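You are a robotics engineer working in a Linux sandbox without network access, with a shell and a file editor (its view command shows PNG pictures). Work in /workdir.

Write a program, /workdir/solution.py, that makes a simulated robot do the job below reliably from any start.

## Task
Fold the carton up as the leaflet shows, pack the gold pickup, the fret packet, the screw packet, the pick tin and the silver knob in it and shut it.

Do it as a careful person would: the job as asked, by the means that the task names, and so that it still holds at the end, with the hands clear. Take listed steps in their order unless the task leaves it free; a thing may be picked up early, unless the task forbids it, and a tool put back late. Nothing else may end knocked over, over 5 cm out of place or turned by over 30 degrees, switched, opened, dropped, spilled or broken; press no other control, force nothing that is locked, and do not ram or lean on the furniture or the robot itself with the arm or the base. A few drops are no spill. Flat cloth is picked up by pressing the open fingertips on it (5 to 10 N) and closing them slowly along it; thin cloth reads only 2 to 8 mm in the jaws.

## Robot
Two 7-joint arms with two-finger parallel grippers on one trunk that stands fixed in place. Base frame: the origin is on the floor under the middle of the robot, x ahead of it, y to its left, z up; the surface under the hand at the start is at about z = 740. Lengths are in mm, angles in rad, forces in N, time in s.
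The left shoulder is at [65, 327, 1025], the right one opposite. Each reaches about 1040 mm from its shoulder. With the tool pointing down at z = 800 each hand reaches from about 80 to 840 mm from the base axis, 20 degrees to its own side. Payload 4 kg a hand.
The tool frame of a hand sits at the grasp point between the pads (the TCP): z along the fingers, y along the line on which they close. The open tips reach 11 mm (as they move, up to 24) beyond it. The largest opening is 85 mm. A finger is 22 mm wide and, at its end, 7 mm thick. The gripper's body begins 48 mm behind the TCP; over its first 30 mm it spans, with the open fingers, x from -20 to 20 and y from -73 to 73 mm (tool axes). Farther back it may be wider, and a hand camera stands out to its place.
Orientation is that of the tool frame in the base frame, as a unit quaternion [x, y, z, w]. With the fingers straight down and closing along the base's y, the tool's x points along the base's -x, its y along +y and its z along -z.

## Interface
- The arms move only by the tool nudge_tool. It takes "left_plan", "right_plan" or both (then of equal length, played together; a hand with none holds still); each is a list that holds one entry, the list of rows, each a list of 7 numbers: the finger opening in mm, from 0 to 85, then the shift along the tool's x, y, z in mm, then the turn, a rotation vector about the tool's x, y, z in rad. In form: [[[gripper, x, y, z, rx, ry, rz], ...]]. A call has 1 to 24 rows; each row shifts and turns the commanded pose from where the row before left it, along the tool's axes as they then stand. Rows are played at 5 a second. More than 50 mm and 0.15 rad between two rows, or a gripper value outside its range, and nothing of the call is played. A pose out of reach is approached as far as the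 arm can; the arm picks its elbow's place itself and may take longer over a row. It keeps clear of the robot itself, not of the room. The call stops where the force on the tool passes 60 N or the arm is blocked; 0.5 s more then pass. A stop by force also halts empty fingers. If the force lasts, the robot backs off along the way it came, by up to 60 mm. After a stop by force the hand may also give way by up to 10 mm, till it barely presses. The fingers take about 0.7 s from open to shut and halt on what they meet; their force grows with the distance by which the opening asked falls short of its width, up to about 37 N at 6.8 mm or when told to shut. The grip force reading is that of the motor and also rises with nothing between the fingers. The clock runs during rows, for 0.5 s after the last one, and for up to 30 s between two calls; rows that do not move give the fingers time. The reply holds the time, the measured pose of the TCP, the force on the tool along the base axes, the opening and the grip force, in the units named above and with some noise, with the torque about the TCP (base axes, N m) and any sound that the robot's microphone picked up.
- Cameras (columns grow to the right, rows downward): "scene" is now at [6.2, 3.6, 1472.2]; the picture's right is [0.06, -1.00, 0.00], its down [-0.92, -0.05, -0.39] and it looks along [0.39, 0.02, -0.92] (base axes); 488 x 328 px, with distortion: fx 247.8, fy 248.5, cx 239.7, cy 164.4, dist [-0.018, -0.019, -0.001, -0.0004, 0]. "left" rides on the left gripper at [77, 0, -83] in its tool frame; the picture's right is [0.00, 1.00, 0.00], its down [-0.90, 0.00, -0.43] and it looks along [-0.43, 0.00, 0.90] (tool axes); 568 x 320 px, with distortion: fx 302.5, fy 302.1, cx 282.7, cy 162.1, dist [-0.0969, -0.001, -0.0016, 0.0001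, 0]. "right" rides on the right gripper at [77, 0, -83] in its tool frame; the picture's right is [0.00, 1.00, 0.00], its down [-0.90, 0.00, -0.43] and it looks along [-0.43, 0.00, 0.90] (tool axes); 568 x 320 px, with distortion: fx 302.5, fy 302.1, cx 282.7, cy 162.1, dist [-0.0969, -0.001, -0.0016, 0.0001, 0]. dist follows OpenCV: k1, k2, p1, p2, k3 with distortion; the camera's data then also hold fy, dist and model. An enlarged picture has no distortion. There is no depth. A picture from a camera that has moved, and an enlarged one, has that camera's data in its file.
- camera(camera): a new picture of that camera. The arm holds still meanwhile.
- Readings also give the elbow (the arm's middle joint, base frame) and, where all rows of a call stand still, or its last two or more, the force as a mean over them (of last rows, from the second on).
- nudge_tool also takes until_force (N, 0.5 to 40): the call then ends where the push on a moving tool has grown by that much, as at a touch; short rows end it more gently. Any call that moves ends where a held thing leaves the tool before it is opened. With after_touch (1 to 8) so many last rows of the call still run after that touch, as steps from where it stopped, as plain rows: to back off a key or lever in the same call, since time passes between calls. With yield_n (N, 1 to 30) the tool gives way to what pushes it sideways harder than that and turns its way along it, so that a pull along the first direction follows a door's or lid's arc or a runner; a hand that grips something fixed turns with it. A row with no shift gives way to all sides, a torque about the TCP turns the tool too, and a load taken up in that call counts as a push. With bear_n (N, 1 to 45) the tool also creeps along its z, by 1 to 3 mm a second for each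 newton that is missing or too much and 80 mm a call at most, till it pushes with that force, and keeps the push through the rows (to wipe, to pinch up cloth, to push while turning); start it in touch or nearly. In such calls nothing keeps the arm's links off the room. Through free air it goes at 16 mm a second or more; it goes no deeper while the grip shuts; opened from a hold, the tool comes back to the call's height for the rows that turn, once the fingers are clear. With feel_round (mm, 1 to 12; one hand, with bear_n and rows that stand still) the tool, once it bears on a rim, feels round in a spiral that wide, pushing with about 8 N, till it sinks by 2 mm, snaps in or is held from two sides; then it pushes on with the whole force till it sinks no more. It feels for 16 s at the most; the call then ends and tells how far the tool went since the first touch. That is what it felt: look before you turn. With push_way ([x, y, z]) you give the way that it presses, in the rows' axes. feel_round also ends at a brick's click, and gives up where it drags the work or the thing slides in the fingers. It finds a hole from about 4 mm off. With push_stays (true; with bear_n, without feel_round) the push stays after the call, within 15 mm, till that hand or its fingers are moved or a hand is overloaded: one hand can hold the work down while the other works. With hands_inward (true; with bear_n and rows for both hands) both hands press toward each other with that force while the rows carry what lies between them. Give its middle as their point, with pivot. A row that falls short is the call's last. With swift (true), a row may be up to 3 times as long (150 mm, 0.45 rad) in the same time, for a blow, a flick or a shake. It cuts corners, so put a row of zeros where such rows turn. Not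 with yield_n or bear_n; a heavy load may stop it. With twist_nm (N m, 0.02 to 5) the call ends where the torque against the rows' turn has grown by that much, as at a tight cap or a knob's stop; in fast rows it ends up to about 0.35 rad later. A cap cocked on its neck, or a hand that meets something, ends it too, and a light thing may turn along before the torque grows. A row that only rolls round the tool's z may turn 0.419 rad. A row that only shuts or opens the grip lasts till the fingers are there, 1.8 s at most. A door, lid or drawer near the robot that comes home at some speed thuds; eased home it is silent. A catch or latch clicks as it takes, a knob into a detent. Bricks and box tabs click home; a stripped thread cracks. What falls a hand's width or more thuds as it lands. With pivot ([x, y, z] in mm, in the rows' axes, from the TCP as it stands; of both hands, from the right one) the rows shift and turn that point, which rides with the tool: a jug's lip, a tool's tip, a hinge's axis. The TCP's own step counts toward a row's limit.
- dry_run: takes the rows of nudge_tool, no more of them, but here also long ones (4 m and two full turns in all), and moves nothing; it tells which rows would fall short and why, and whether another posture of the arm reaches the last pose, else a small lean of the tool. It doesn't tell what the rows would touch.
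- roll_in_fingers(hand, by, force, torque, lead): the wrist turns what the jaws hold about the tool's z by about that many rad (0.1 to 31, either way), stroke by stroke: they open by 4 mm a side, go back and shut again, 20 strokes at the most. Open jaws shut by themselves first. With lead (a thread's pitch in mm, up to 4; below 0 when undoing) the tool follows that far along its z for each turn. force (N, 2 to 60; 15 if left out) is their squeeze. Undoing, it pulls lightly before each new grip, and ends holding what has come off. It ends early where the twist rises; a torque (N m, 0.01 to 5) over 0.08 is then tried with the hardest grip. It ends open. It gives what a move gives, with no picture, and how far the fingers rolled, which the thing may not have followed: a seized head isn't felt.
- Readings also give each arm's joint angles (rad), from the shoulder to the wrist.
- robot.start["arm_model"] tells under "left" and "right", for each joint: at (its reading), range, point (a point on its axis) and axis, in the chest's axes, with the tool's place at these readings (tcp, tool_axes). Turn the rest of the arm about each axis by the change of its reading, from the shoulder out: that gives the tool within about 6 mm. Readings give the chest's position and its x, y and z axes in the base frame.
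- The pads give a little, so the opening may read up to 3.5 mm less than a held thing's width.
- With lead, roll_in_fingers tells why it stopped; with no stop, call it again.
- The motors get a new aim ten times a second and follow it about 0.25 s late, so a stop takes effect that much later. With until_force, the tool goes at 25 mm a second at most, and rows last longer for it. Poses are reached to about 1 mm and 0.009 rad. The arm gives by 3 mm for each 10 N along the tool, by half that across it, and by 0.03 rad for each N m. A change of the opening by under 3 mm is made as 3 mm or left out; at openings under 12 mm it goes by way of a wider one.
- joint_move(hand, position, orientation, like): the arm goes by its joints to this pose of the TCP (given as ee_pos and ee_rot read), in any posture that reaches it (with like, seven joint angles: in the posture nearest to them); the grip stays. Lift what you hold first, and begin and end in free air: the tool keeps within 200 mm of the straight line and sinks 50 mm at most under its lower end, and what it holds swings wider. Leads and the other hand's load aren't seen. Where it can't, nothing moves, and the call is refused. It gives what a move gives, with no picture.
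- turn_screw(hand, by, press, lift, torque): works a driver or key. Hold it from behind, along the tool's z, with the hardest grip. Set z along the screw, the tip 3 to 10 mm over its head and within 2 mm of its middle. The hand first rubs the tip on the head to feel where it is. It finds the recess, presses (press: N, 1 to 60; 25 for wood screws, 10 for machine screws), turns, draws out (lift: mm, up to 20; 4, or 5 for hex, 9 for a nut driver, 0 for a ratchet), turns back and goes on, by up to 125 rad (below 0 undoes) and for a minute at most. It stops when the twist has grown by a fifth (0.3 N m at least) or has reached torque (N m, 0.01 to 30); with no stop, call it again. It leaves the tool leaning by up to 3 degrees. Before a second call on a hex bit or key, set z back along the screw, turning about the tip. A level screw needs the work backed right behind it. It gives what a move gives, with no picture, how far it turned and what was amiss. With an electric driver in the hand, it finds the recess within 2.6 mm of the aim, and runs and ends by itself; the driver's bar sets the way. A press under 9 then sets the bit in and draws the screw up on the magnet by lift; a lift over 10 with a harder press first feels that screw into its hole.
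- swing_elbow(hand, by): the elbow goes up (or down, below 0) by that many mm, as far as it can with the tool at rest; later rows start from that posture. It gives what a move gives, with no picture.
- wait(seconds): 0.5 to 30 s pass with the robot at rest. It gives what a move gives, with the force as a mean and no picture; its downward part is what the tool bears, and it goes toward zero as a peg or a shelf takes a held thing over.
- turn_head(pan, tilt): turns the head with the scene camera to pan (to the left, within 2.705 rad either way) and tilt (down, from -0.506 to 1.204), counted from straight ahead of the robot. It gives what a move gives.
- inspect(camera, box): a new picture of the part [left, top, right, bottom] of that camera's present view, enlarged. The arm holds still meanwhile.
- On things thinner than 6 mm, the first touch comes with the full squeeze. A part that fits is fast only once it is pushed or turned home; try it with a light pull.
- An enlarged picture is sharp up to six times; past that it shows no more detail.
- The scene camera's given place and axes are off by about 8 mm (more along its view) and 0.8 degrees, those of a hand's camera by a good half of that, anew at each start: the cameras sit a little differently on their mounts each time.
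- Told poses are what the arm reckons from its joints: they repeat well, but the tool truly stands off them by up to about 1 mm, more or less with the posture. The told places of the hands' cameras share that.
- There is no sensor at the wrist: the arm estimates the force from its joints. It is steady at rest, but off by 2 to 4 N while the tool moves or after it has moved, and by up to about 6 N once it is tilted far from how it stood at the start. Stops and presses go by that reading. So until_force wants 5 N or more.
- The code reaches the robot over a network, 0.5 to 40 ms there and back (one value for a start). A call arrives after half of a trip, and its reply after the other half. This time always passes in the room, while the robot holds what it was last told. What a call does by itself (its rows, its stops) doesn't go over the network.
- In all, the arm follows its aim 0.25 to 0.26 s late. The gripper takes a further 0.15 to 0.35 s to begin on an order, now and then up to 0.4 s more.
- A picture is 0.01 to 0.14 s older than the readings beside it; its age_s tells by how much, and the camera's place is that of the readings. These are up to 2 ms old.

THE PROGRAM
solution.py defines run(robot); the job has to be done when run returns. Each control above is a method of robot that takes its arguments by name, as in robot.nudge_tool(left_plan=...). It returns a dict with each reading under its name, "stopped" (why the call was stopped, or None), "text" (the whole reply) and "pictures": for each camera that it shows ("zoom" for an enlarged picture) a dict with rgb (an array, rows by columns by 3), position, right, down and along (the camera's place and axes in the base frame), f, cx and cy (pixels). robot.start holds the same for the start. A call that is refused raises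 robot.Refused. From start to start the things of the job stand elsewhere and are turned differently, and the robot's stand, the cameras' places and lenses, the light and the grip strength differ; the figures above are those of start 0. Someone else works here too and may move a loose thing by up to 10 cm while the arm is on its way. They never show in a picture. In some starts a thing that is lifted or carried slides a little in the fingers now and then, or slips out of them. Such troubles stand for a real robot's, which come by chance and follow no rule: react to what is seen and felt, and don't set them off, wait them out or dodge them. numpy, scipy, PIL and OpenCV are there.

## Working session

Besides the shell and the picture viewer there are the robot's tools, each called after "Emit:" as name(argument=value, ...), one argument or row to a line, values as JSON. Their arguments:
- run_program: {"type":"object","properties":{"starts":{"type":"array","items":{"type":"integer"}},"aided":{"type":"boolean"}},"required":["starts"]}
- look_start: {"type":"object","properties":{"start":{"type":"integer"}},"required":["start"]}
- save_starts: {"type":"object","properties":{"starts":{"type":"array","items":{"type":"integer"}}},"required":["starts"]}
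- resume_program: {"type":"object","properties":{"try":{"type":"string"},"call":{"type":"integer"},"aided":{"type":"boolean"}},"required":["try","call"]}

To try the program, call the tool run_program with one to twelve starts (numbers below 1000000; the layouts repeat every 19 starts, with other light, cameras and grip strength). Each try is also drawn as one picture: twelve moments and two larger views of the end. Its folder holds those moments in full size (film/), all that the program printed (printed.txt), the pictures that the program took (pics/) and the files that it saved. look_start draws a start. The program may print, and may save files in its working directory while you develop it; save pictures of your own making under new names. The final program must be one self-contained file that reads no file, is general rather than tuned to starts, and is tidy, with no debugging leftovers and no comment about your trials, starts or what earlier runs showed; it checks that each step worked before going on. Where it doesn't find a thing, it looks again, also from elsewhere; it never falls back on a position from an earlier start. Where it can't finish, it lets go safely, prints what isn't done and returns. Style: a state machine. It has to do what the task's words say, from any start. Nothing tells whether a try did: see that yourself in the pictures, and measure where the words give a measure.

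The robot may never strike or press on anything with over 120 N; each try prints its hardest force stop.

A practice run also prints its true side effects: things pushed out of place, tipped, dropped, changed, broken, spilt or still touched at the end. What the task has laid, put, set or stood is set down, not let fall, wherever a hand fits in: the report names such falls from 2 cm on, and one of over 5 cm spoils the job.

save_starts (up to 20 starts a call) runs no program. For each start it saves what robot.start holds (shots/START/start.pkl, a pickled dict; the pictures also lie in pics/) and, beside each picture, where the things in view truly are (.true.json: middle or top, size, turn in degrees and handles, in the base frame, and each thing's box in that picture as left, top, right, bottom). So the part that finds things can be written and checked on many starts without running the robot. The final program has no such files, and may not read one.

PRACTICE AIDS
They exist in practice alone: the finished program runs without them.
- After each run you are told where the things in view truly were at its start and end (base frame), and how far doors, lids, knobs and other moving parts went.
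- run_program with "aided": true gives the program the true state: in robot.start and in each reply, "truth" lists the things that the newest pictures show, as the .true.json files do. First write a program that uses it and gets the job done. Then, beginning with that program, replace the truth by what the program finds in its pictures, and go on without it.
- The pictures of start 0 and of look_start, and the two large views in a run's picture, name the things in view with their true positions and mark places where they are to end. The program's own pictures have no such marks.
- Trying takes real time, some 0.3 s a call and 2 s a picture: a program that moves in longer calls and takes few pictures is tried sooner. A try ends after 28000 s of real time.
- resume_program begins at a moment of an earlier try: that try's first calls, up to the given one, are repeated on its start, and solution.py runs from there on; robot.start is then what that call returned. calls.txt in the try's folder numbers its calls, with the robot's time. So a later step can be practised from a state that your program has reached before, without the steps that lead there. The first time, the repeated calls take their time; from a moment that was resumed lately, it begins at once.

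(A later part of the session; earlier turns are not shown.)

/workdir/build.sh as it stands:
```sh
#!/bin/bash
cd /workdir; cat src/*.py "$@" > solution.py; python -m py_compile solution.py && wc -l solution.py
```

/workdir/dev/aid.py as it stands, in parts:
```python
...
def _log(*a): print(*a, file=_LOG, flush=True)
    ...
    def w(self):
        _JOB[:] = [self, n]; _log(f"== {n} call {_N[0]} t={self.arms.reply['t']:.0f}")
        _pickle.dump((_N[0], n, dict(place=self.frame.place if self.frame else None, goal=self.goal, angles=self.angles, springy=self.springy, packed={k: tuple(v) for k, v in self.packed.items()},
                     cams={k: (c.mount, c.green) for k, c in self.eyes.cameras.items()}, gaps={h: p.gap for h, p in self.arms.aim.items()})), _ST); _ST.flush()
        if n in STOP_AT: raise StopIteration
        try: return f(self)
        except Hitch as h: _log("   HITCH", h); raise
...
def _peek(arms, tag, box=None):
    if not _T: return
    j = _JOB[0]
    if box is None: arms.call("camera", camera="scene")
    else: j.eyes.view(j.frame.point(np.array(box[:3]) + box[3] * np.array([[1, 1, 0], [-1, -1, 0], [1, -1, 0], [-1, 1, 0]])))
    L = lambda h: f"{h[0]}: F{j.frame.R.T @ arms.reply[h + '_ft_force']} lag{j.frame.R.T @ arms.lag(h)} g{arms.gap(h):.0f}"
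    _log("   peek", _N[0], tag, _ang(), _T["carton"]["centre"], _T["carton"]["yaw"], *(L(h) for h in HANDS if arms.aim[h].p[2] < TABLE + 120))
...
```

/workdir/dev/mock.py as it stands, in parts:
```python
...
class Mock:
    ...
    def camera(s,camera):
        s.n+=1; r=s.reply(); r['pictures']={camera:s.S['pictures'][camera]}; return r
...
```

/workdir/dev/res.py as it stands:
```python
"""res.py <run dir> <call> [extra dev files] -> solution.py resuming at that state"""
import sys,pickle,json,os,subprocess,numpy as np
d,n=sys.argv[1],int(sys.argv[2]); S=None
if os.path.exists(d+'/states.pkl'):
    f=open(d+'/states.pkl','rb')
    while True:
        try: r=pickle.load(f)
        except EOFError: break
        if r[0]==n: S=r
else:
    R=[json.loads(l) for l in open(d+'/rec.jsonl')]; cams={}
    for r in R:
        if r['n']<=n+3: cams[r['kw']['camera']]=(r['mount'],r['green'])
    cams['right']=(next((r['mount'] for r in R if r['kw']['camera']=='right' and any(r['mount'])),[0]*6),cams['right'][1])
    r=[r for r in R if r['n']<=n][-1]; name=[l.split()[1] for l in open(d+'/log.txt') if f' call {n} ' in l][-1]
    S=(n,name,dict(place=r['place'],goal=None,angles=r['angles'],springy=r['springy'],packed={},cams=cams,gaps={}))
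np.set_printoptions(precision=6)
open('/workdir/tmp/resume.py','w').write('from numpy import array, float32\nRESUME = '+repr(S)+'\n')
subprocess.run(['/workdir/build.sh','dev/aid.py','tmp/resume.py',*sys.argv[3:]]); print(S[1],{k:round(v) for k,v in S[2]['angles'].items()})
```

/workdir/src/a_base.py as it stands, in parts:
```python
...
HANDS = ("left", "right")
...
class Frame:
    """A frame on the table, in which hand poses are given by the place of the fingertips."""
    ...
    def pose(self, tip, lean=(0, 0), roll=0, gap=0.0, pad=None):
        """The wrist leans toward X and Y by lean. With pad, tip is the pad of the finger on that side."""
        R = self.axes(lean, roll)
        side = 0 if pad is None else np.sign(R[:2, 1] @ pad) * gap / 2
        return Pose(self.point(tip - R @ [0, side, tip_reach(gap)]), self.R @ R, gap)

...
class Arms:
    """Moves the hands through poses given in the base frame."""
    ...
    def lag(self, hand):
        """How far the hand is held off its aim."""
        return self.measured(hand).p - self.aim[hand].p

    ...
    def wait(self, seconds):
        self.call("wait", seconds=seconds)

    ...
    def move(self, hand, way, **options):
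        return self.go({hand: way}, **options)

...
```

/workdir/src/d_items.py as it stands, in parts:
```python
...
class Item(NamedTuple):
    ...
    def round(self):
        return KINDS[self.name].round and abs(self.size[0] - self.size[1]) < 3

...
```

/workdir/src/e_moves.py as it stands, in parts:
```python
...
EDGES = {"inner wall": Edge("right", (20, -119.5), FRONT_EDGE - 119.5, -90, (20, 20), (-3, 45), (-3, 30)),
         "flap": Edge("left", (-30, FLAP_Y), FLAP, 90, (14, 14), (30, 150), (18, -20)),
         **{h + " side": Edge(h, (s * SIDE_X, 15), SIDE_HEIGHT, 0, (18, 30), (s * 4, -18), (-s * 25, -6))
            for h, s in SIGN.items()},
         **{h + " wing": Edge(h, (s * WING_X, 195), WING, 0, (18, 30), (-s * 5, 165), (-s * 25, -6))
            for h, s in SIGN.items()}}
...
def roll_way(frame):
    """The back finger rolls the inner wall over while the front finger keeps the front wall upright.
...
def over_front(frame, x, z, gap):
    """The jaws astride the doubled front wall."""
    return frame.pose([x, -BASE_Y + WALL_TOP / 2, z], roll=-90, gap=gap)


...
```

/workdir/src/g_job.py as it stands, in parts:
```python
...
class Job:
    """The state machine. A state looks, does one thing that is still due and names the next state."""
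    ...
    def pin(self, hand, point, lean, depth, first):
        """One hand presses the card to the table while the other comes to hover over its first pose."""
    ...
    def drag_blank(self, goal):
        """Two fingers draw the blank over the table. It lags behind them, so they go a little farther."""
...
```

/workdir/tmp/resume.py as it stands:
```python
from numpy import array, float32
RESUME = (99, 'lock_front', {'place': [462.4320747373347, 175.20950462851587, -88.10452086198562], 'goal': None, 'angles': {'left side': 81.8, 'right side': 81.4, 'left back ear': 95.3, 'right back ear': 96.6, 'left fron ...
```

```bash
cd /workdir; cut -c1-210 $(ls -d runs/* | tail -1)/log.txt
```

```text
   peek 104 roll12 FW=92 IW=18 LBE=95 LFE=98 LS=80 RBE=96 RFE=98 WT=43 [466.0, 175.0, 741.0] -88.0 l: F[-1.7 -6.4 24.3] lag[ 1.6 -0.3 12.4] g0 r: F[ 1.3 -3.9  5.1] lag[-0.6  0.4  3.1] g45
   peek 106 roll16 FW=91 IW=39 LBE=95 LFE=98 RBE=96 RFE=98 RS=83 WT=53 [466.0, 175.0, 741.0] -88.0 l: F[-1.8 -6.4 24.3] lag[ 1.6 -0.2 12.4] g0 r: F[-0.1 -0.4  9.4] lag[-0.9  2.1  5.6] g45
   peek 108 roll18 FW=91 IW=51 LBE=95 LFE=95 RBE=96 RFE=95 RS=86 WT=60 [466.0, 175.0, 741.0] -88.0 l: F[-1.8 -6.5 24.3] lag[ 1.6 -0.2 12.4] g0 r: F[0.1 0.2 5.6] lag[-0.8  1.4  3.9] g37
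   peek 110 roll20 FW=87 IW=53 LBE=95 LFE=89 RBE=96 RFE=89 RS=88 WT=77 [466.0, 175.0, 741.0] -88.0 l: F[-1.6 -6.4 24.3] lag[ 1.6 -0.2 12.4] g0 r: F[ 0.2 -0.4  4. ] lag[-0.6  1.6  2.9] g29
   peek 112 roll22 FW=88 IW=61 LBE=95 LFE=90 RBE=96 RFE=90 RS=89 WT=86 [466.0, 175.0, 741.0] -88.0 l: F[-1.7 -6.1 24.3] lag[ 1.6 -0.1 12.4] g0 r: F[-0.  -0.1  5. ] lag[-0.8  1.3  1.8] g21
   peek 114 roll24 FW=88 IW=69 LBE=95 LFE=90 RBE=96 RFE=90 RS=89 WT=88 [466.0, 175.0, 741.0] -88.0 l: F[-1.6 -6.4 24.3] lag[ 1.6 -0.1 12.4] g0 r: F[-1.7  1.3  0.2] lag[-0.6  2.1  1.9] g17
   peek 116 pinch FW=89 IW=77 LBE=95 LFE=90 RBE=96 RFE=90 RS=89 WT=86 [466.0, 175.0, 741.0] -88.0 l: F[-1.7 -6.3 24.3] lag[ 1.7 -0.1 12.4] g0 r: F[2.1 2.6 2.5] lag[-0.7  4.2  3.9] g14
   peek 118 free FW=51 IW=40 LBE=95 LS=87 RBE=96 RFE=84 RS=86 WT=47 [466.0, 175.0, 741.0] -88.0 l: F[-1.6 -6.2 24.4] lag[ 1.7 -0.  12.4] g0 r: F[-0.6  0.3 -1.2] lag[-0.   0.5 -0.1] g30
   peek 120 press FW=51 IW=40 LBE=95 LFE=85 LS=87 RBE=96 RFE=84 WT=47 [466.0, 175.0, 741.0] -88.0 l: F[-1.5 -6.1 24.3] lag[ 1.7 -0.  12.4] g0 r: F[-1.7  1.3  0.2] lag[-0.3  0.9  0.4] g0
   peek 121 end FW=51 IW=40 LBE=95 LFE=85 LS=87 RBE=96 RFE=84 WT=47 [466.0, 175.0, 741.0] -88.0 l: F[-1.5 -6.1 24.3] lag[ 1.7 -0.  12.4] g0 r: F[-1.7  1.3  0.2] lag[-0.3  0.9  0.4] g0
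```

```bash
cd /workdir; cat > dev/x1.py <<'EOF'
def _main(j, state):
    frame, arms, edge = j.frame, j.arms, EDGES["inner wall"]; B = (0, -70, 40, 70)
    way = roll_way(frame)
    j.pin("left", edge.pin, edge.pin_lean, 14, way[0])
    arms.move("right", way[:2])
    arms.move("right", way[2:20], step=12); _peek(arms, "roll", B)
    P = lambda z, gap, rock=0, y=-70.5: frame.pose([20, y + min(gap, 22) / 2 * (gap > 9) + 5 * (gap <= 9), z], (rock, 0), -90, gap)
    arms.move("right", [P(20, 22), P(20, 22), P(10, 22), P(10, 22)], step=12); _peek(arms, "low", B)
    arms.move("right", [P(10, 3)] * 5); _peek(arms, "pinch", B)
    for k in range(3):
        arms.move("right", [P(10, 3, a) for a in (8, 8, -8, -8, 0, 0)]); _peek(arms, "rock", B)
    arms.move("right", [over_front(frame, 20, 10, 30)] * 4 + [over_front(frame, 20, 80, 30)]); _peek(arms, "free", B)
    for x in (0,):
        arms.move("right", [frame.pose([x, -64, z], roll=-90) for z in (80, 80, 60, 60, 46, 40, 38, 80)]); _peek(arms, "press", B)
EOF
python dev/res.py runs/038_start14 99 dev/x1.py
```

```text
1666 solution.py
lock_front {'left side': 82, 'right side': 81, 'left back ear': 95, 'right back ear': 97, 'left front ear': 77, 'right front ear': 80, 'front wall': 45, 'wall top': 20, 'inner wall': 10}
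```

Emit:
resume_program(
  try="038_start14",
  call=99,
  aided=true,
)

```text
start 14: the program ran to its end; ended at 241 s after 23 calls; force stops 0; side effects: spares is still touched; picture: runs/041_start14/film.png
truly, at the start (base frame, mm): carton middle [511.0, 166.0, 741.0], turned -82.0 degrees; gold pickup middle [638.0, -194.0, 751.0], turned -97.0 degrees; carton inside top [512.0, 167.0, 743.0], turned -82.0 degrees; fret packet middle [576.0, -67.0, 749.0], turned 77.0 degrees; screw packet middle [324.0, -63.0, 750.0], turned -50.0 degrees; pick tin middle [418.0, -87.0, 748.0], turned 30.0 degrees; silver knob middle [441.0, -157.0, 750.0], turned 164.0 degrees; carton left side middle [492.0, 290.0, 741.0], turned to 0.0 degrees (shut 90.0, open 0.0); carton front wall middle [419.0, 153.0, 741.0], turned to -0.0 degrees (shut 90.0, open 0.0); carton back wall middle [602.0, 180.0, 741.0], turned to -0.0 degrees (shut 90.0, open 0.0); carton wall top middle [392.0, 149.0, 741.0], turned to -0.0 degrees (shut 90.0, open 0.0); carton left front ear middle [399.0, 276.0, 741.0], turned to -0.0 degrees (shut 90.0, open 0.0); carton left back ear middle [584.0, 303.0, 741.0], turned to 0.0 degrees (shut 90.0, open 0.0); carton inner wall middle [366.0, 145.0, 741.0], turned to 0.0 degrees (shut 90.0, open 0.0); carton right side middle [529.0, 43.0, 741.0], turned to 0.0 degrees (shut 90.0, open 0.0); carton lid middle [689.0, 193.0, 741.0], turned to -0.0 degrees (shut 90.0, open 0.0)
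truly, at the end (base frame, mm): carton middle [465.0, 174.0, 741.0], turned -88.0 degrees; gold pickup middle [638.0, -194.0, 751.0], turned -97.0 degrees; carton inside top [467.0, 174.0, 743.0], turned -88.0 degrees; fret packet middle [576.0, -67.0, 749.0], turned 77.0 degrees; screw packet middle [324.0, -63.0, 750.0], turned -50.0 degrees; pick tin middle [418.0, -87.0, 748.0], turned 30.0 degrees; silver knob middle [441.0, -157.0, 750.0], turned 164.0 degrees; carton back wall middle [558.0, 177.0, 741.0], turned to 0.2 degrees (shut 90.0, open 0.0); carton wall top middle [399.0, 172.0, 789.0], turned to 83.3 degrees (shut 90.0, open 0.0); carton left back ear middle [526.0, 251.0, 765.0], turned to 95.2 degrees (shut 90.0, open 0.0); carton inner wall middle [403.0, 172.0, 766.0], turned to 95.8 degrees (shut 90.0, open 0.0); carton front wall middle [396.0, 172.0, 765.0], turned to 89.4 degrees (shut 90.0, open 0.0); carton right back ear middle [530.0, 101.0, 765.0], turned to 96.5 degrees (shut 90.0, open 0.0); carton left front ear middle [397.0, 244.0, 765.0], turned to 89.6 degrees (shut 90.0, open 0.0); carton right front ear middle [402.0, 99.0, 765.0], turned to 89.6 degrees (shut 90.0, open 0.0); carton left side middle [462.0, 275.0, 765.0], turned to 89.8 degrees (shut 90.0, open 0.0)
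truly, parts that move: carton left side turns from 90 (shut) to 0 (open) degrees: 0 at the start, 0 to 89.8 on the way, 89.8 at the end; carton front wall turns from 90 (shut) to 0 (open) degrees: -0 at the start, -0 to 89.8 on the way, 89.4 at the end; carton back wall turns from 90 (shut) to 0 (open) degrees: -0 at the start, -0 to 1 on the way, 0.2 at the end; carton wall top turns from 90 (shut) to 0 (open) degrees: -0 at the start, -0 to 96.6 on the way, 83.3 at the end; carton left front ear turns from 90 (shut) to 0 (open) degrees: -0 at the start, -0 to 92.5 on the way, 89.6 at the end; carton left back ear turns from 90 (shut) to 0 (open) degrees: 0 at the start, 0 to 95.3 on the way, 95.2 at the end; carton inner wall turns from 90 (shut) to 0 (open) degrees: 0 at the start, 0 to 108.9 on the way, 95.8 at the end; carton right side turns from 90 (shut) to 0 (open) degrees: 0 at the start, 0 to 90 on the way, 89.5 at the end
59s FW=89 IW=96 LBE=95 LFE=90 LS=90 RBE=96 RFE=90 WT=83 {}
```

```bash
cd /workdir; cut -c1-210 $(ls -d runs/* | tail -1)/log.txt | sed 's/LBE=[0-9]* //; s/RBE=[0-9]* //'
```

```text
   peek 105 roll FW=90 IW=56 LFE=92 RFE=92 RS=87 WT=73 [465.0, 175.0, 741.0] -88.0 l: F[-3.3 -5.  24.4] lag[ 0.8 -0.5 12.2] g0 r: F[0.4 0.6 6.8] lag[-0.5  2.1  4. ] g28
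   STOP 106 _main:1660 stopped in row 4 (right hand): the held thing left the tool; the commanded pose is now the measured one
   STOP 107 _main:1660 stopped in row 2 (right hand): the held thing left the tool; the commanded pose is now the measured one
   peek 109 low FW=89 IW=62 LFE=90 RFE=90 RS=90 WT=97 [464.0, 175.0, 741.0] -88.0 l: F[-2.3 -6.8 26.4] lag[ 0.9 -0.1 12.2] g0 r: F[-2.   2.9  3.3] lag[-1.6  1.3  3. ] g23
   peek 111 pinch FW=90 IW=109 LFE=90 RFE=90 RS=90 WT=70 [465.0, 175.0, 741.0] -88.0 l: F[-2.2 -6.5 26.1] lag[ 1.   0.  12.2] g0 r: F[-1.8  4.2  4. ] lag[-1.3  1.6  4.2] g10
   peek 113 rock FW=90 IW=105 LFE=90 RFE=90 RS=90 WT=75 [465.0, 174.0, 741.0] -88.0 l: F[-2.8 -6.8 26.2] lag[ 1.2  0.1 12.2] g0 r: F[-2.1  2.2  2.3] lag[-0.7  1.4  2.3] g9
   peek 115 rock FW=90 IW=104 LFE=90 RFE=90 RS=90 WT=77 [465.0, 174.0, 741.0] -88.0 l: F[-2.6 -6.6 26.2] lag[ 1.4  0.2 12.2] g0 r: F[-0.3  2.9  0.6] lag[-0.2  1.6  1.5] g9
   peek 117 rock FW=90 IW=103 LFE=90 RFE=90 RS=90 WT=78 [465.0, 174.0, 741.0] -88.0 l: F[-1.5 -6.8 26. ] lag[ 1.5  0.3 12.3] g0 r: F[-0.7  4.   1. ] lag[0.1 1.7 0.7] g9
   peek 119 free FW=90 IW=101 LS=90 RFE=90 RS=90 WT=78 [465.0, 174.0, 741.0] -88.0 l: F[-1.1 -6.3 25.8] lag[ 1.5  0.4 12.3] g0 r: F[0.6 1.2 0. ] lag[ 0.5  0.4 -0.1] g30
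   > 120 _main:1666 heard: click, click
   peek 121 press FW=89 IW=96 LFE=90 LS=90 RFE=90 WT=83 [465.0, 174.0, 741.0] -88.0 l: F[-1.  -6.1 25.8] lag[ 1.5  0.4 12.3] g0 r: F[ 0.9 -0.1 -1.1] lag[0.3 0.  0.5] g0
   peek 122 end FW=89 IW=96 LFE=90 LS=90 RFE=90 WT=83 [465.0, 174.0, 741.0] -88.0 l: F[-1.  -6.1 25.8] lag[ 1.5  0.4 12.3] g0 r: F[ 0.9 -0.1 -1.1] lag[0.3 0.  0.5] g0
```

```bash
cd /workdir; head -24 runs/038_start9/log.txt | cut -c1-200; sed -n 8,20p runs/038_start9/calls.txt; ls runs/038_start9/pics | head -40 | tr '\n' ' '; python - <<'EOF'
import json
for l in open('/workdir/runs/038_start9/rec.jsonl'):
    r=json.loads(l)
    if r['n']>100:
        print([t for t in r['truth'] if 'wall top' in t['name'] or t['name']=='carton']); break
EOF
```

```text
== survey call 0 t=0
   fit [400.  151.9 -68.9] share 0.89 err [-0.  20.9  0.1] tilt 0 | 
== place_blank call 7 t=12
   fit [400.  151.9 -68.9] share 0.89 err [ 0.  20.9  0.1] tilt 0 | 
   items pick 1.00 [-2.4 18.4] | screw 1.00 [-1.8 18.8] | gold 0.95 [-3.2 19.8] | fret 0.94 [-2.3 17.6] | silver 0.90 [-3.2 19.8]
   route [460.  161.9 -88.9] 13 unfit 0.1 risk 0 []
   STOP 14 drag_blank:1216 < bring:1247 < place_blank:1339 < run:1030 < stopped in row 15 (left hand): the force on the tool passed its limit at 60 N (the readings are from after the
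   HITCH stopped in row 15 (left hand): the force on the tool passed its limit at 60 N (the readings are from after the stop)
== place_blank call 15 t=24
   fit [403.2 155.5 -77.4] share 0.29 err [-28.8  14.5   1.6] tilt 0 | 
   fit [431.3 161.1 -78.5] share 0.97 err [-0.7 20.1  0.5] tilt 0 | 
   items pick 1.00 [-2.8 18.9] | screw 1.00 [-0.8 18.7] | gold 0.95 [-3.5 19.7] | silver 0.93 [-3.2 19.7] | fret 0.91 [-1.3 17.5]
   route [460.  161.9 -88.9] 7 unfit 0.1 risk 0 []
== place_blank call 26 t=39
   fit [456.1 163.5 -86.4] share 0.98 err [ 0.1 20.5  0.6] tilt 0 | 
   items pick 1.00 [-2.3 18.5] | screw 1.00 [-2.3 18.9] | gold 0.95 [-3.6 19.9] | fret 0.93 [-2.3 17.6] | silver 0.89 [-2.3 19.9]
   route [460.  161.9 -88.9] 2 unfit 0.1 risk 0 []
== calibrate call 32 t=42
   fit [456.  163.6 -86.4] share 0.98 err [ 0.  20.6  0.6] tilt 0 | 
   fit [456.1 163.5 -86.4] share 0.98 err [ 0.1 20.5  0.6] tilt 0 | 
   fit [452.2 143.8 -86.4] share 0.40 err [-3.8  0.8  0.6] tilt 0 | 
   fit [453.8 143.1 -86.6] share 0.89 err [-2.2  0.1  0.4] tilt 0 | 
   fit [453.8 143.1 -86.6] share 0.95 err [-2.2  0.1  0.4] tilt 0 | 
== fold_sides call 42 t=60
8 12.5 s inspect
9 12.7 s inspect
10 12.7 s inspect
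11 12.8 s inspect
12 12.8 s inspect
13 19.0 s nudge_tool
14 22.5 s nudge_tool
15 23.9 s nudge_tool
16 27.4 s nudge_tool
17 27.4 s inspect
18 28.6 s turn_head
19 28.7 s camera
20 29.1 s inspect
000_left.json 000_left.png 000_right.json 000_right.png 000_scene.json 000_scene.png 008_scene.json 008_scene.png 009_zoom.json 009_zoom.png 010_zoom.json 010_zoom.png 011_zoom.json 011_zoom.png 012_zoom.json 012_zoom.png 013_zoom.json 013_zoom.png 014_zoom.json 014_zoom.png 021_zoom.json 021_zoom.png 023_scene.json 023_scene.png 024_zoom.json 024_zoom.png 025_zoom.json 025_zoom.png 026_zoom.json 026_zoom.png 027_zoom.json 027_zoom.png 028_zoom.json 028_zoom.png 033_zoom.json 033_zoom.png 034_zoom.json 034_zoom.png 035_zoom.json 035_zoom.png [{'name': 'carton', 'centre': [459.0, 145.0, 742.0], 'size': [203.0, 138.0, 3.0], 'yaw': -87.0, 'tilt': 0, 'foot_top_z': [740.0, 743.0]}]
```

View /workdir/runs/038_start9/film.png

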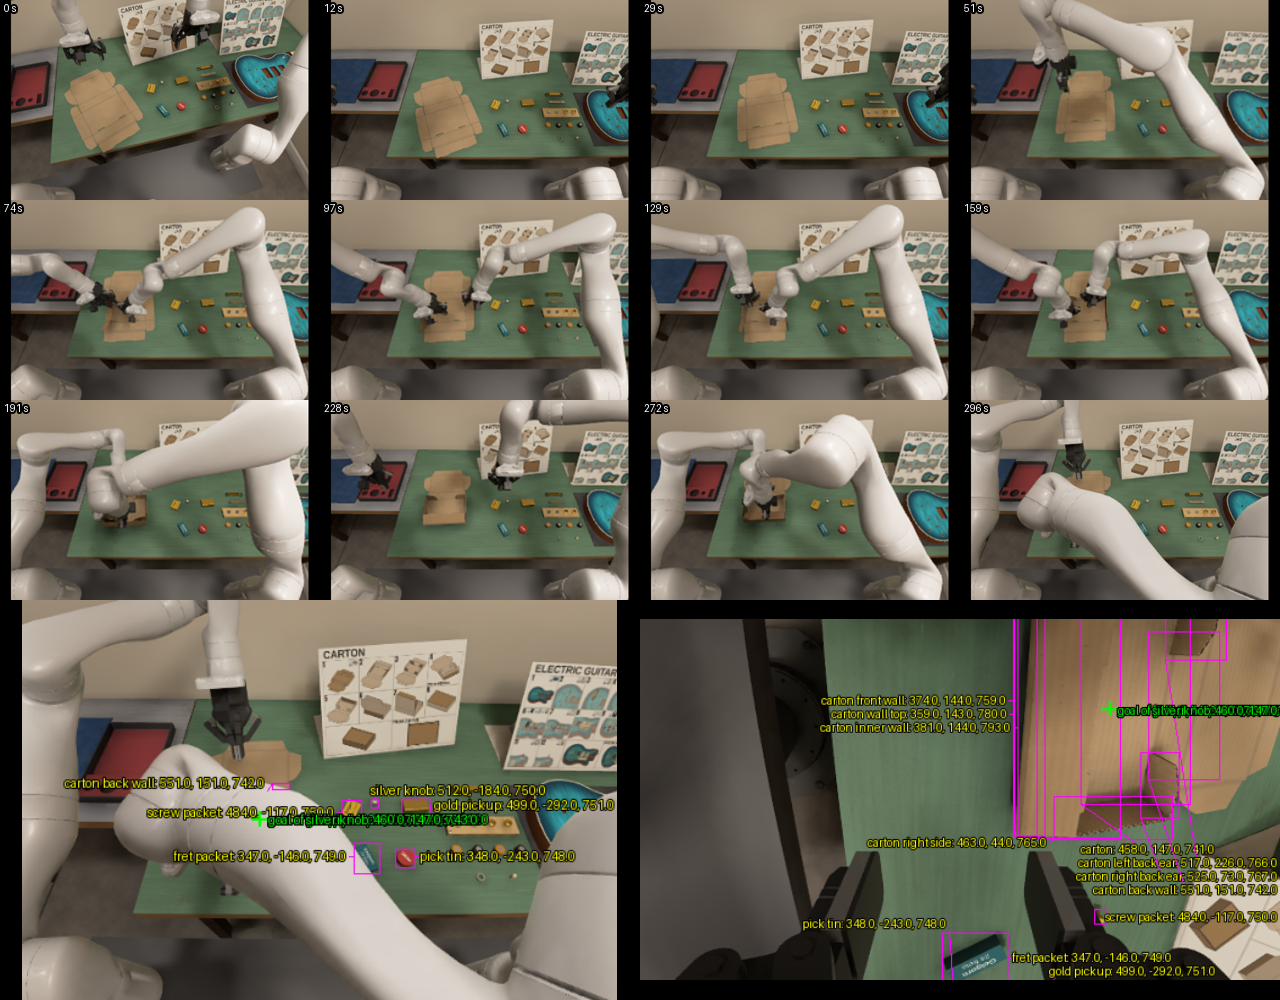

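```bash
cd /workdir; cat > dev/x2.py <<'EOF'
def _restore(robot):
    robot.start = robot.wait(seconds=0.5)
    j = Job(robot); _JOB[:] = [j, "x"]; j.frame = Frame(400., 151.9, -68.9); return j, None
RESUME = 1
def _main(j, state):
    go = Arms.go
    def g2(self, ways, **k):
        n = len(ways["left"])
        for a, b in [(0, 5)] + [(i, i + 4) for i in range(5, n, 4)]:
            go(self, {h: w[a:b] for h, w in ways.items()}); r = self.reply
            _log(b, *(f"{h[0]} F{np.round(r[h + '_ft_force'])} lag{self.lag(h)} q{np.degrees(r[h + '_joint angles']).round()}" for h in HANDS))
    Arms.go = g2
    j.drag_blank(np.array([453.5, 160.8, -86.7]))
EOF
./build.sh dev/aid.py dev/x2.py
```

```text
1663 solution.py
```

Emit:
resume_program(
  try="038_start9",
  call=12,
  aided=true,
)

```text
start 9: the program ran to its end; ended at 26 s after 8 calls; force stops 0; side effects: none; picture: runs/042_start9/film.png
truly, at the start (base frame, mm): carton middle [400.0, 131.0, 741.0], turned -69.0 degrees; gold pickup middle [499.0, -292.0, 751.0], turned 4.0 degrees; carton inside top [402.0, 132.0, 743.0], turned -69.0 degrees; fret packet middle [347.0, -146.0, 749.0], turned -157.0 degrees; screw packet middle [484.0, -117.0, 750.0], turned -26.0 degrees; pick tin middle [348.0, -243.0, 748.0], turned 36.0 degrees; silver knob middle [512.0, -184.0, 750.0], turned -5.0 degrees; carton back wall middle [487.0, 165.0, 741.0], turned to -0.0 degrees (shut 90.0, open 0.0); carton right back ear middle [531.0, 48.0, 741.0], turned to 0.0 degrees (shut 90.0, open 0.0); carton lid middle [569.0, 196.0, 741.0], turned to -0.0 degrees (shut 90.0, open 0.0); carton right lid wing middle [612.0, 90.0, 741.0], turned to 0.0 degrees (shut 90.0, open 0.0); carton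 right side middle [445.0, 15.0, 741.0], turned to 0.0 degrees (shut 90.0, open 0.0); carton lid flap middle [646.0, 226.0, 741.0], turned to 0.0 degrees (shut 90.0, open 0.0); carton left back ear middle [442.0, 281.0, 741.0], turned to 0.0 degrees (shut 90.0, open 0.0); carton left lid wing middle [530.0, 304.0, 741.0], turned to 0.0 degrees (shut 90.0, open 0.0); thumbwheel post middle [440.0, -394.0, 760.0], turned -90.0 degrees
truly, at the end (base frame, mm): carton middle [450.0, 143.0, 742.0], turned -84.0 degrees; gold pickup middle [499.0, -292.0, 751.0], turned 4.0 degrees; carton inside top [452.0, 143.0, 743.0], turned -84.0 degrees; fret packet middle [347.0, -146.0, 749.0], turned -157.0 degrees; screw packet middle [484.0, -117.0, 750.0], turned -26.0 degrees; pick tin middle [348.0, -243.0, 748.0], turned 36.0 degrees; silver knob middle [512.0, -184.0, 750.0], turned -5.0 degrees; carton left side middle [437.0, 268.0, 742.0], turned to 0.0 degrees (shut 90.0, open 0.0); carton left back ear middle [528.0, 277.0, 742.0], turned to 0.5 degrees (shut 90.0, open 0.0); carton right side middle [464.0, 19.0, 742.0], turned to 0.2 degrees (shut 90.0, open 0.0); carton right front ear middle [369.0, 9.0, 742.0], turned to 0.0 degrees (shut 90.0, open 0.0); carton front wall middle [358.0, 133.0, 742.0], turned to 0.2 degrees (shut 90.0, open 0.0); carton right back ear middle [555.0, 29.0, 742.0], turned to 0.3 degrees (shut 90.0, open 0.0); carton back wall middle [542.0, 153.0, 742.0], turned to 0.0 degrees (shut 90.0, open 0.0); carton wall top middle [331.0, 130.0, 742.0], turned to 0.0 degrees (shut 90.0, open 0.0); carton left front ear middle [342.0, 257.0, 742.0], turned to 0.3 degrees (shut 90.0, open 0.0)
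truly, parts that move: carton back wall turns from 90 (shut) to 0 (open) degrees: -0 at the start, -0 to 0.1 on the way, 0 at the end; carton right back ear turns from 90 (shut) to 0 (open) degrees: 0 at the start, 0 to 0.3 on the way, 0.3 at the end; carton lid turns from 90 (shut) to 0 (open) degrees: -0 at the start, -0 to -0 on the way, -0 at the end; carton right lid wing turns from 90 (shut) to 0 (open) degrees: 0 at the start, 0 to 0 on the way, 0 at the end; carton right side turns from 90 (shut) to 0 (open) degrees: 0 at the start, 0 to 0.2 on the way, 0.2 at the end; carton lid flap turns from 90 (shut) to 0 (open) degrees: 0 at the start, 0 to 0 on the way, 0 at the end; carton left back ear turns from 90 (shut) to 0 (open) degrees: 0 at the start, 0 to 0.5 on the way, 0.5 at the end; carton left lid wing turns from 90 (shut) to 0 (open) degrees: 0 at the start, 0 to 0 on the way, 0 at the end
22s  {}
```

```bash
cd /workdir; cut -c1-230 $(ls -d runs/* | tail -1)/log.txt
```

```text
5 l F[ 0.  5. 18.] lag[0.7 1.2 5.2] q[-28.  48. -53. 129.  67.  32.  94.] r F[-0. -3. 10.] lag[1.7 1.  5.5] q[ 15.  60. -53.  92.  53.  49. 106.]
9 l F[-11.   5.  18.] lag[-4.5 -0.3  5. ] q[-30.  50. -55. 127.  65.  35. 100.] r F[-1. -3. 11.] lag[0.7 1.3 5.5] q[ 15.  60. -52.  92.  53.  49. 103.]
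13 l F[-9.  1. 21.] lag[-4.8 -0.7  5.1] q[-31.  52. -57. 123.  63.  39. 109.] r F[-1. -1. 10.] lag[0.8 1.  5.3] q[ 15.  59. -51.  92.  52.  48. 100.]
17 l F[-8.  1. 16.] lag[-3.2 -0.7  5.3] q[-32.  55. -59. 118.  61.  42. 116.] r F[-1. -2. 10.] lag[0.8 1.3 5.5] q[ 16.  59. -50.  91.  52.  48.  97.]
21 l F[-6.  1. 18.] lag[-3.6  0.1  5.1] q[-32.  57. -60. 115.  60.  46. 123.] r F[-2. -1. 10.] lag[0.9 1.4 5.7] q[ 17.  59. -49.  90.  51.  47.  93.]
25 l F[-9.  2. 16.] lag[-2.7 -0.   5.6] q[-32.  59. -61. 110.  59.  50. 131.] r F[-2. -1.  9.] lag[1.1 1.2 5.5] q[ 17.  59. -47.  89.  50.  47.  90.]
29 l F[-0.  0.  1.] lag[ 0.5  1.2 -0.9] q[-34.  55. -67. 106.  52.  57. 138.] r F[ 1. -0. -0.] lag[1.8 0.3 0.5] q[ 16.  54. -51.  87.  45.  54.  92.]
```

```bash
cd /workdir; cat > dev/x3.py <<'EOF'
def run(robot):
    print(robot.start["text"][:1500])
    robot.camera(camera="scene"); robot.camera(camera="left")
EOF
./build.sh dev/x3.py
```

```text
1559 solution.py
```

Emit:
resume_program(
  try="038_start9",
  call=14,
)

```text
start 9: the program ran to its end; ended at 23 s after 2 calls; force stops 1, the hardest at 60 N; side effects: spares is still touched; spares left side is still touched; picture: runs/043_start9/film.png
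truly, at the start (base frame, mm): carton middle [400.0, 131.0, 741.0], turned -69.0 degrees; gold pickup middle [499.0, -292.0, 751.0], turned 4.0 degrees; carton inside top [402.0, 132.0, 743.0], turned -69.0 degrees; fret packet middle [347.0, -146.0, 749.0], turned -157.0 degrees; screw packet middle [484.0, -117.0, 750.0], turned -26.0 degrees; pick tin middle [348.0, -243.0, 748.0], turned 36.0 degrees; silver knob middle [512.0, -184.0, 750.0], turned -5.0 degrees; carton back wall middle [487.0, 165.0, 741.0], turned to -0.0 degrees (shut 90.0, open 0.0); carton right back ear middle [531.0, 48.0, 741.0], turned to 0.0 degrees (shut 90.0, open 0.0); carton lid middle [569.0, 196.0, 741.0], turned to -0.0 degrees (shut 90.0, open 0.0); carton right lid wing middle [612.0, 90.0, 741.0], turned to 0.0 degrees (shut 90.0, open 0.0); carton right side middle [445.0, 15.0, 741.0], turned to 0.0 degrees (shut 90.0, open 0.0); carton lid flap middle [646.0, 226.0, 741.0], turned to 0.0 degrees (shut 90.0, open 0.0); carton left back ear middle [442.0, 281.0, 741.0], turned to 0.0 degrees (shut 90.0, open 0.0); carton left lid wing middle [530.0, 304.0, 741.0], turned to 0.0 degrees (shut 90.0, open 0.0); thumbwheel post middle [440.0, -394.0, 760.0], turned -90.0 degrees
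truly, at the end (base frame, mm): carton middle [432.0, 141.0, 741.0], turned -79.0 degrees; gold pickup middle [499.0, -292.0, 751.0], turned 4.0 degrees; carton inside top [433.0, 141.0, 743.0], turned -79.0 degrees; fret packet middle [347.0, -146.0, 749.0], turned -157.0 degrees; screw packet middle [484.0, -117.0, 750.0], turned -26.0 degrees; pick tin middle [348.0, -243.0, 748.0], turned 36.0 degrees; silver knob middle [512.0, -184.0, 750.0], turned -5.0 degrees; carton left side middle [407.0, 263.0, 742.0], turned to 0.0 degrees (shut 90.0, open 0.0); carton right side middle [456.0, 18.0, 742.0], turned to 0.3 degrees (shut 90.0, open 0.0); carton left back ear middle [498.0, 281.0, 742.0], turned to 0.8 degrees (shut 90.0, open 0.0); carton right front ear middle [363.0, -1.0, 742.0], turned to 0.0 degrees (shut 90.0, open 0.0); carton front wall middle [341.0, 122.0, 742.0], turned to 0.2 degrees (shut 90.0, open 0.0); carton right back ear middle [547.0, 36.0, 742.0], turned to 0.3 degrees (shut 90.0, open 0.0); carton back wall middle [523.0, 159.0, 741.0], turned to 0.0 degrees (shut 90.0, open 0.0); carton wall top middle [314.0, 117.0, 742.0], turned to -0.0 degrees (shut 90.0, open 0.0); carton left front ear middle [314.0, 244.0, 742.0], turned to 0.2 degrees (shut 90.0, open 0.0)
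truly, parts that move: carton back wall turns from 90 (shut) to 0 (open) degrees: -0 at the start, -0 to 0.1 on the way, 0 at the end; carton right back ear turns from 90 (shut) to 0 (open) degrees: 0 at the start, 0 to 0.3 on the way, 0.3 at the end; carton lid turns from 90 (shut) to 0 (open) degrees: -0 at the start, -0 to -0 on the way, -0 at the end; carton right lid wing turns from 90 (shut) to 0 (open) degrees: 0 at the start, 0 to 0 on the way, 0 at the end; carton right side turns from 90 (shut) to 0 (open) degrees: 0 at the start, 0 to 0.3 on the way, 0.3 at the end; carton lid flap turns from 90 (shut) to 0 (open) degrees: 0 at the start, 0 to 0 on the way, 0 at the end; carton left back ear turns from 90 (shut) to 0 (open) degrees: 0 at the start, 0 to 0.8 on the way, 0.8 at the end; carton left lid wing turns from 90 (shut) to 0 (open) degrees: 0 at the start, 0 to 0 on the way, 0 at the end
t: 22.5
left_ee_pos: [451.1, 250.4, 766.7]
left_ee_rot: [0.033, 0.997, -0.069, -0.001]
left_ft_force: [1.0, 3.1, 1.9]
left_torque: [-0.21, -0.01, -0.01]
left_gripper_width: 0.0
left_grip_force: 24.0
left_joint angles: [-0.562, 0.984, -1.04, 2.005, 1.056, 0.787, 2.135]
left_elbow: [350.0, 521.9, 1261.9]
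right_ee_pos: [437.1, 69.8, 767.1]
right_ee_rot: [0.032, 0.997, 0.07, 0.001]
right_ft_force: [0.3, -0.9, 3.6]
right_torque: [0.03, 0.14, 0.12]
right_gripper_width: 0.0
right_grip_force: 35.4
right_joint angles: [0.291, 1.03, -0.855, 1.571, 0.883, 0.836, 1.646]
right_elbow: [404.9, -233.9, 1245.9]
left joints allow a turn about the tool's z of: [1.047, -6.283]
right joints allow a turn about the tool's z of: [6.109, -1.571]
chest position: [-0.2, 0.1, 1024.7]
chest axes: [[1.0, 0.0, 0.0001], [0.0, 1.0, 0.0], [-0.0001, 0.0, 1.0]]
head pan, tilt: [-0.002, 0.981]
stops so far: 1, the hardest at 60 N
stopped in row 15 (left hand): the force on the tool passed its limit at 60 N (the readings are from after the stop); the commanded pose is now the measured one
```

Emit:
resume_program(
  try="038_start9",
  call=134,
)

```text
start 9: the program ran to its end; ended at 294 s after 2 calls; force stops 2, the hardest at 60 N; side effects: spares is still touched; picture: runs/044_start9/film.png
truly, at the start (base frame, mm): carton middle [400.0, 131.0, 741.0], turned -69.0 degrees; gold pickup middle [499.0, -292.0, 751.0], turned 4.0 degrees; carton inside top [402.0, 132.0, 743.0], turned -69.0 degrees; fret packet middle [347.0, -146.0, 749.0], turned -157.0 degrees; screw packet middle [484.0, -117.0, 750.0], turned -26.0 degrees; pick tin middle [348.0, -243.0, 748.0], turned 36.0 degrees; silver knob middle [512.0, -184.0, 750.0], turned -5.0 degrees; carton back wall middle [487.0, 165.0, 741.0], turned to -0.0 degrees (shut 90.0, open 0.0); carton right back ear middle [531.0, 48.0, 741.0], turned to 0.0 degrees (shut 90.0, open 0.0); carton lid middle [569.0, 196.0, 741.0], turned to -0.0 degrees (shut 90.0, open 0.0); carton right lid wing middle [612.0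, 90.0, 741.0], turned to 0.0 degrees (shut 90.0, open 0.0); carton right side middle [445.0, 15.0, 741.0], turned to 0.0 degrees (shut 90.0, open 0.0); carton lid flap middle [646.0, 226.0, 741.0], turned to 0.0 degrees (shut 90.0, open 0.0); carton left back ear middle [442.0, 281.0, 741.0], turned to 0.0 degrees (shut 90.0, open 0.0); carton left lid wing middle [530.0, 304.0, 741.0], turned to 0.0 degrees (shut 90.0, open 0.0); thumbwheel post middle [440.0, -394.0, 760.0], turned -90.0 degrees
truly, at the end (base frame, mm): carton middle [458.0, 147.0, 741.0], turned -88.0 degrees; gold pickup middle [499.0, -292.0, 751.0], turned 4.0 degrees; carton inside top [460.0, 147.0, 743.0], turned -88.0 degrees; fret packet middle [347.0, -146.0, 749.0], turned -157.0 degrees; screw packet middle [484.0, -117.0, 750.0], turned -26.0 degrees; pick tin middle [348.0, -243.0, 748.0], turned 36.0 degrees; silver knob middle [512.0, -184.0, 750.0], turned -5.0 degrees; carton back wall middle [551.0, 151.0, 742.0], turned to 0.4 degrees (shut 90.0, open 0.0); carton left back ear middle [517.0, 226.0, 766.0], turned to 97.3 degrees (shut 90.0, open 0.0); carton right back ear middle [525.0, 73.0, 767.0], turned to 94.8 degrees (shut 90.0, open 0.0); carton left side middle [454.0, 250.0, 765.0], turned to 86.9 degrees (shut 90.0, open 0.0); carton right side middle [463.0, 44.0, 765.0], turned to 85.6 degrees (shut 90.0, open 0.0); carton inner wall middle [381.0, 144.0, 793.0], turned to 49.5 degrees (shut 90.0, open 0.0); carton wall top middle [359.0, 143.0, 780.0], turned to 56.0 degrees (shut 90.0, open 0.0); carton front wall middle [374.0, 144.0, 759.0], turned to 48.6 degrees (shut 90.0, open 0.0); carton left front ear middle [387.0, 218.0, 767.0], turned to 84.4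 degrees (shut 90.0, open 0.0)
truly, parts that move: carton back wall turns from 90 (shut) to 0 (open) degrees: -0 at the start, -0.2 to 0.4 on the way, 0.4 at the end; carton right back ear turns from 90 (shut) to 0 (open) degrees: 0 at the start, -23.1 to 161.7 on the way, 94.8 at the end; carton lid turns from 90 (shut) to 0 (open) degrees: -0 at the start, -0.2 to -0 on the way, -0 at the end; carton right lid wing turns from 90 (shut) to 0 (open) degrees: 0 at the start, 0 to 0 on the way, 0 at the end; carton right side turns from 90 (shut) to 0 (open) degrees: 0 at the start, 0 to 144.3 on the way, 85.6 at the end; carton lid flap turns from 90 (shut) to 0 (open) degrees: 0 at the start, 0 to 0 on the way, 0 at the end; carton left back ear turns from 90 (shut) to 0 (open) degrees: 0 at the start, -27.9 to 165.4 on the way, 97.3 at the end; carton left lid wing turns from 90 (shut) to 0 (open) degrees: 0 at the start, 0 to 0 on the way, 0 at the end
t: 293.9
left_ee_pos: [502.4, 152.5, 768.8]
left_ee_rot: [-0.02, 0.965, -0.03, -0.262]
left_ft_force: [-0.6, 0.1, 4.2]
left_torque: [0.01, -0.1, 0.08]
left_gripper_width: 0.0
left_grip_force: 33.9
left_joint angles: [-0.155, 1.342, -1.096, 1.131, 0.705, 1.576, 2.318]
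left_elbow: [462.0, 401.9, 1125.9]
right_ee_pos: [270.8, 118.9, 870.0]
right_ee_rot: [0.687, 0.715, 0.092, 0.089]
right_ft_force: [1.1, 0.7, -0.1]
right_torque: [-0.27, 0.24, 0.3]
right_gripper_width: 49.9
right_grip_force: 0.0
right_joint angles: [1.709, 0.644, 0.661, 1.733, -0.208, 0.773, 0.581]
right_elbow: [31.9, -75.9, 1358.9]
left joints allow a turn about the tool's z of: [0.873, -6.283]
right joints allow a turn about the tool's z of: [0.349, -3.491]
chest position: [-0.1, 0.1, 1024.7]
chest axes: [[1.0, 0.0, 0.0], [0.0, 1.0, 0.0], [0.0, 0.0, 1.0]]
head pan, tilt: [-0.002, 0.981]
stops so far: 2, the hardest at 60 N
stopped in row 18 (left hand): the force on the tool passed its limit at 60 N (the readings are from after the stop); the commanded pose is now the measured one
```

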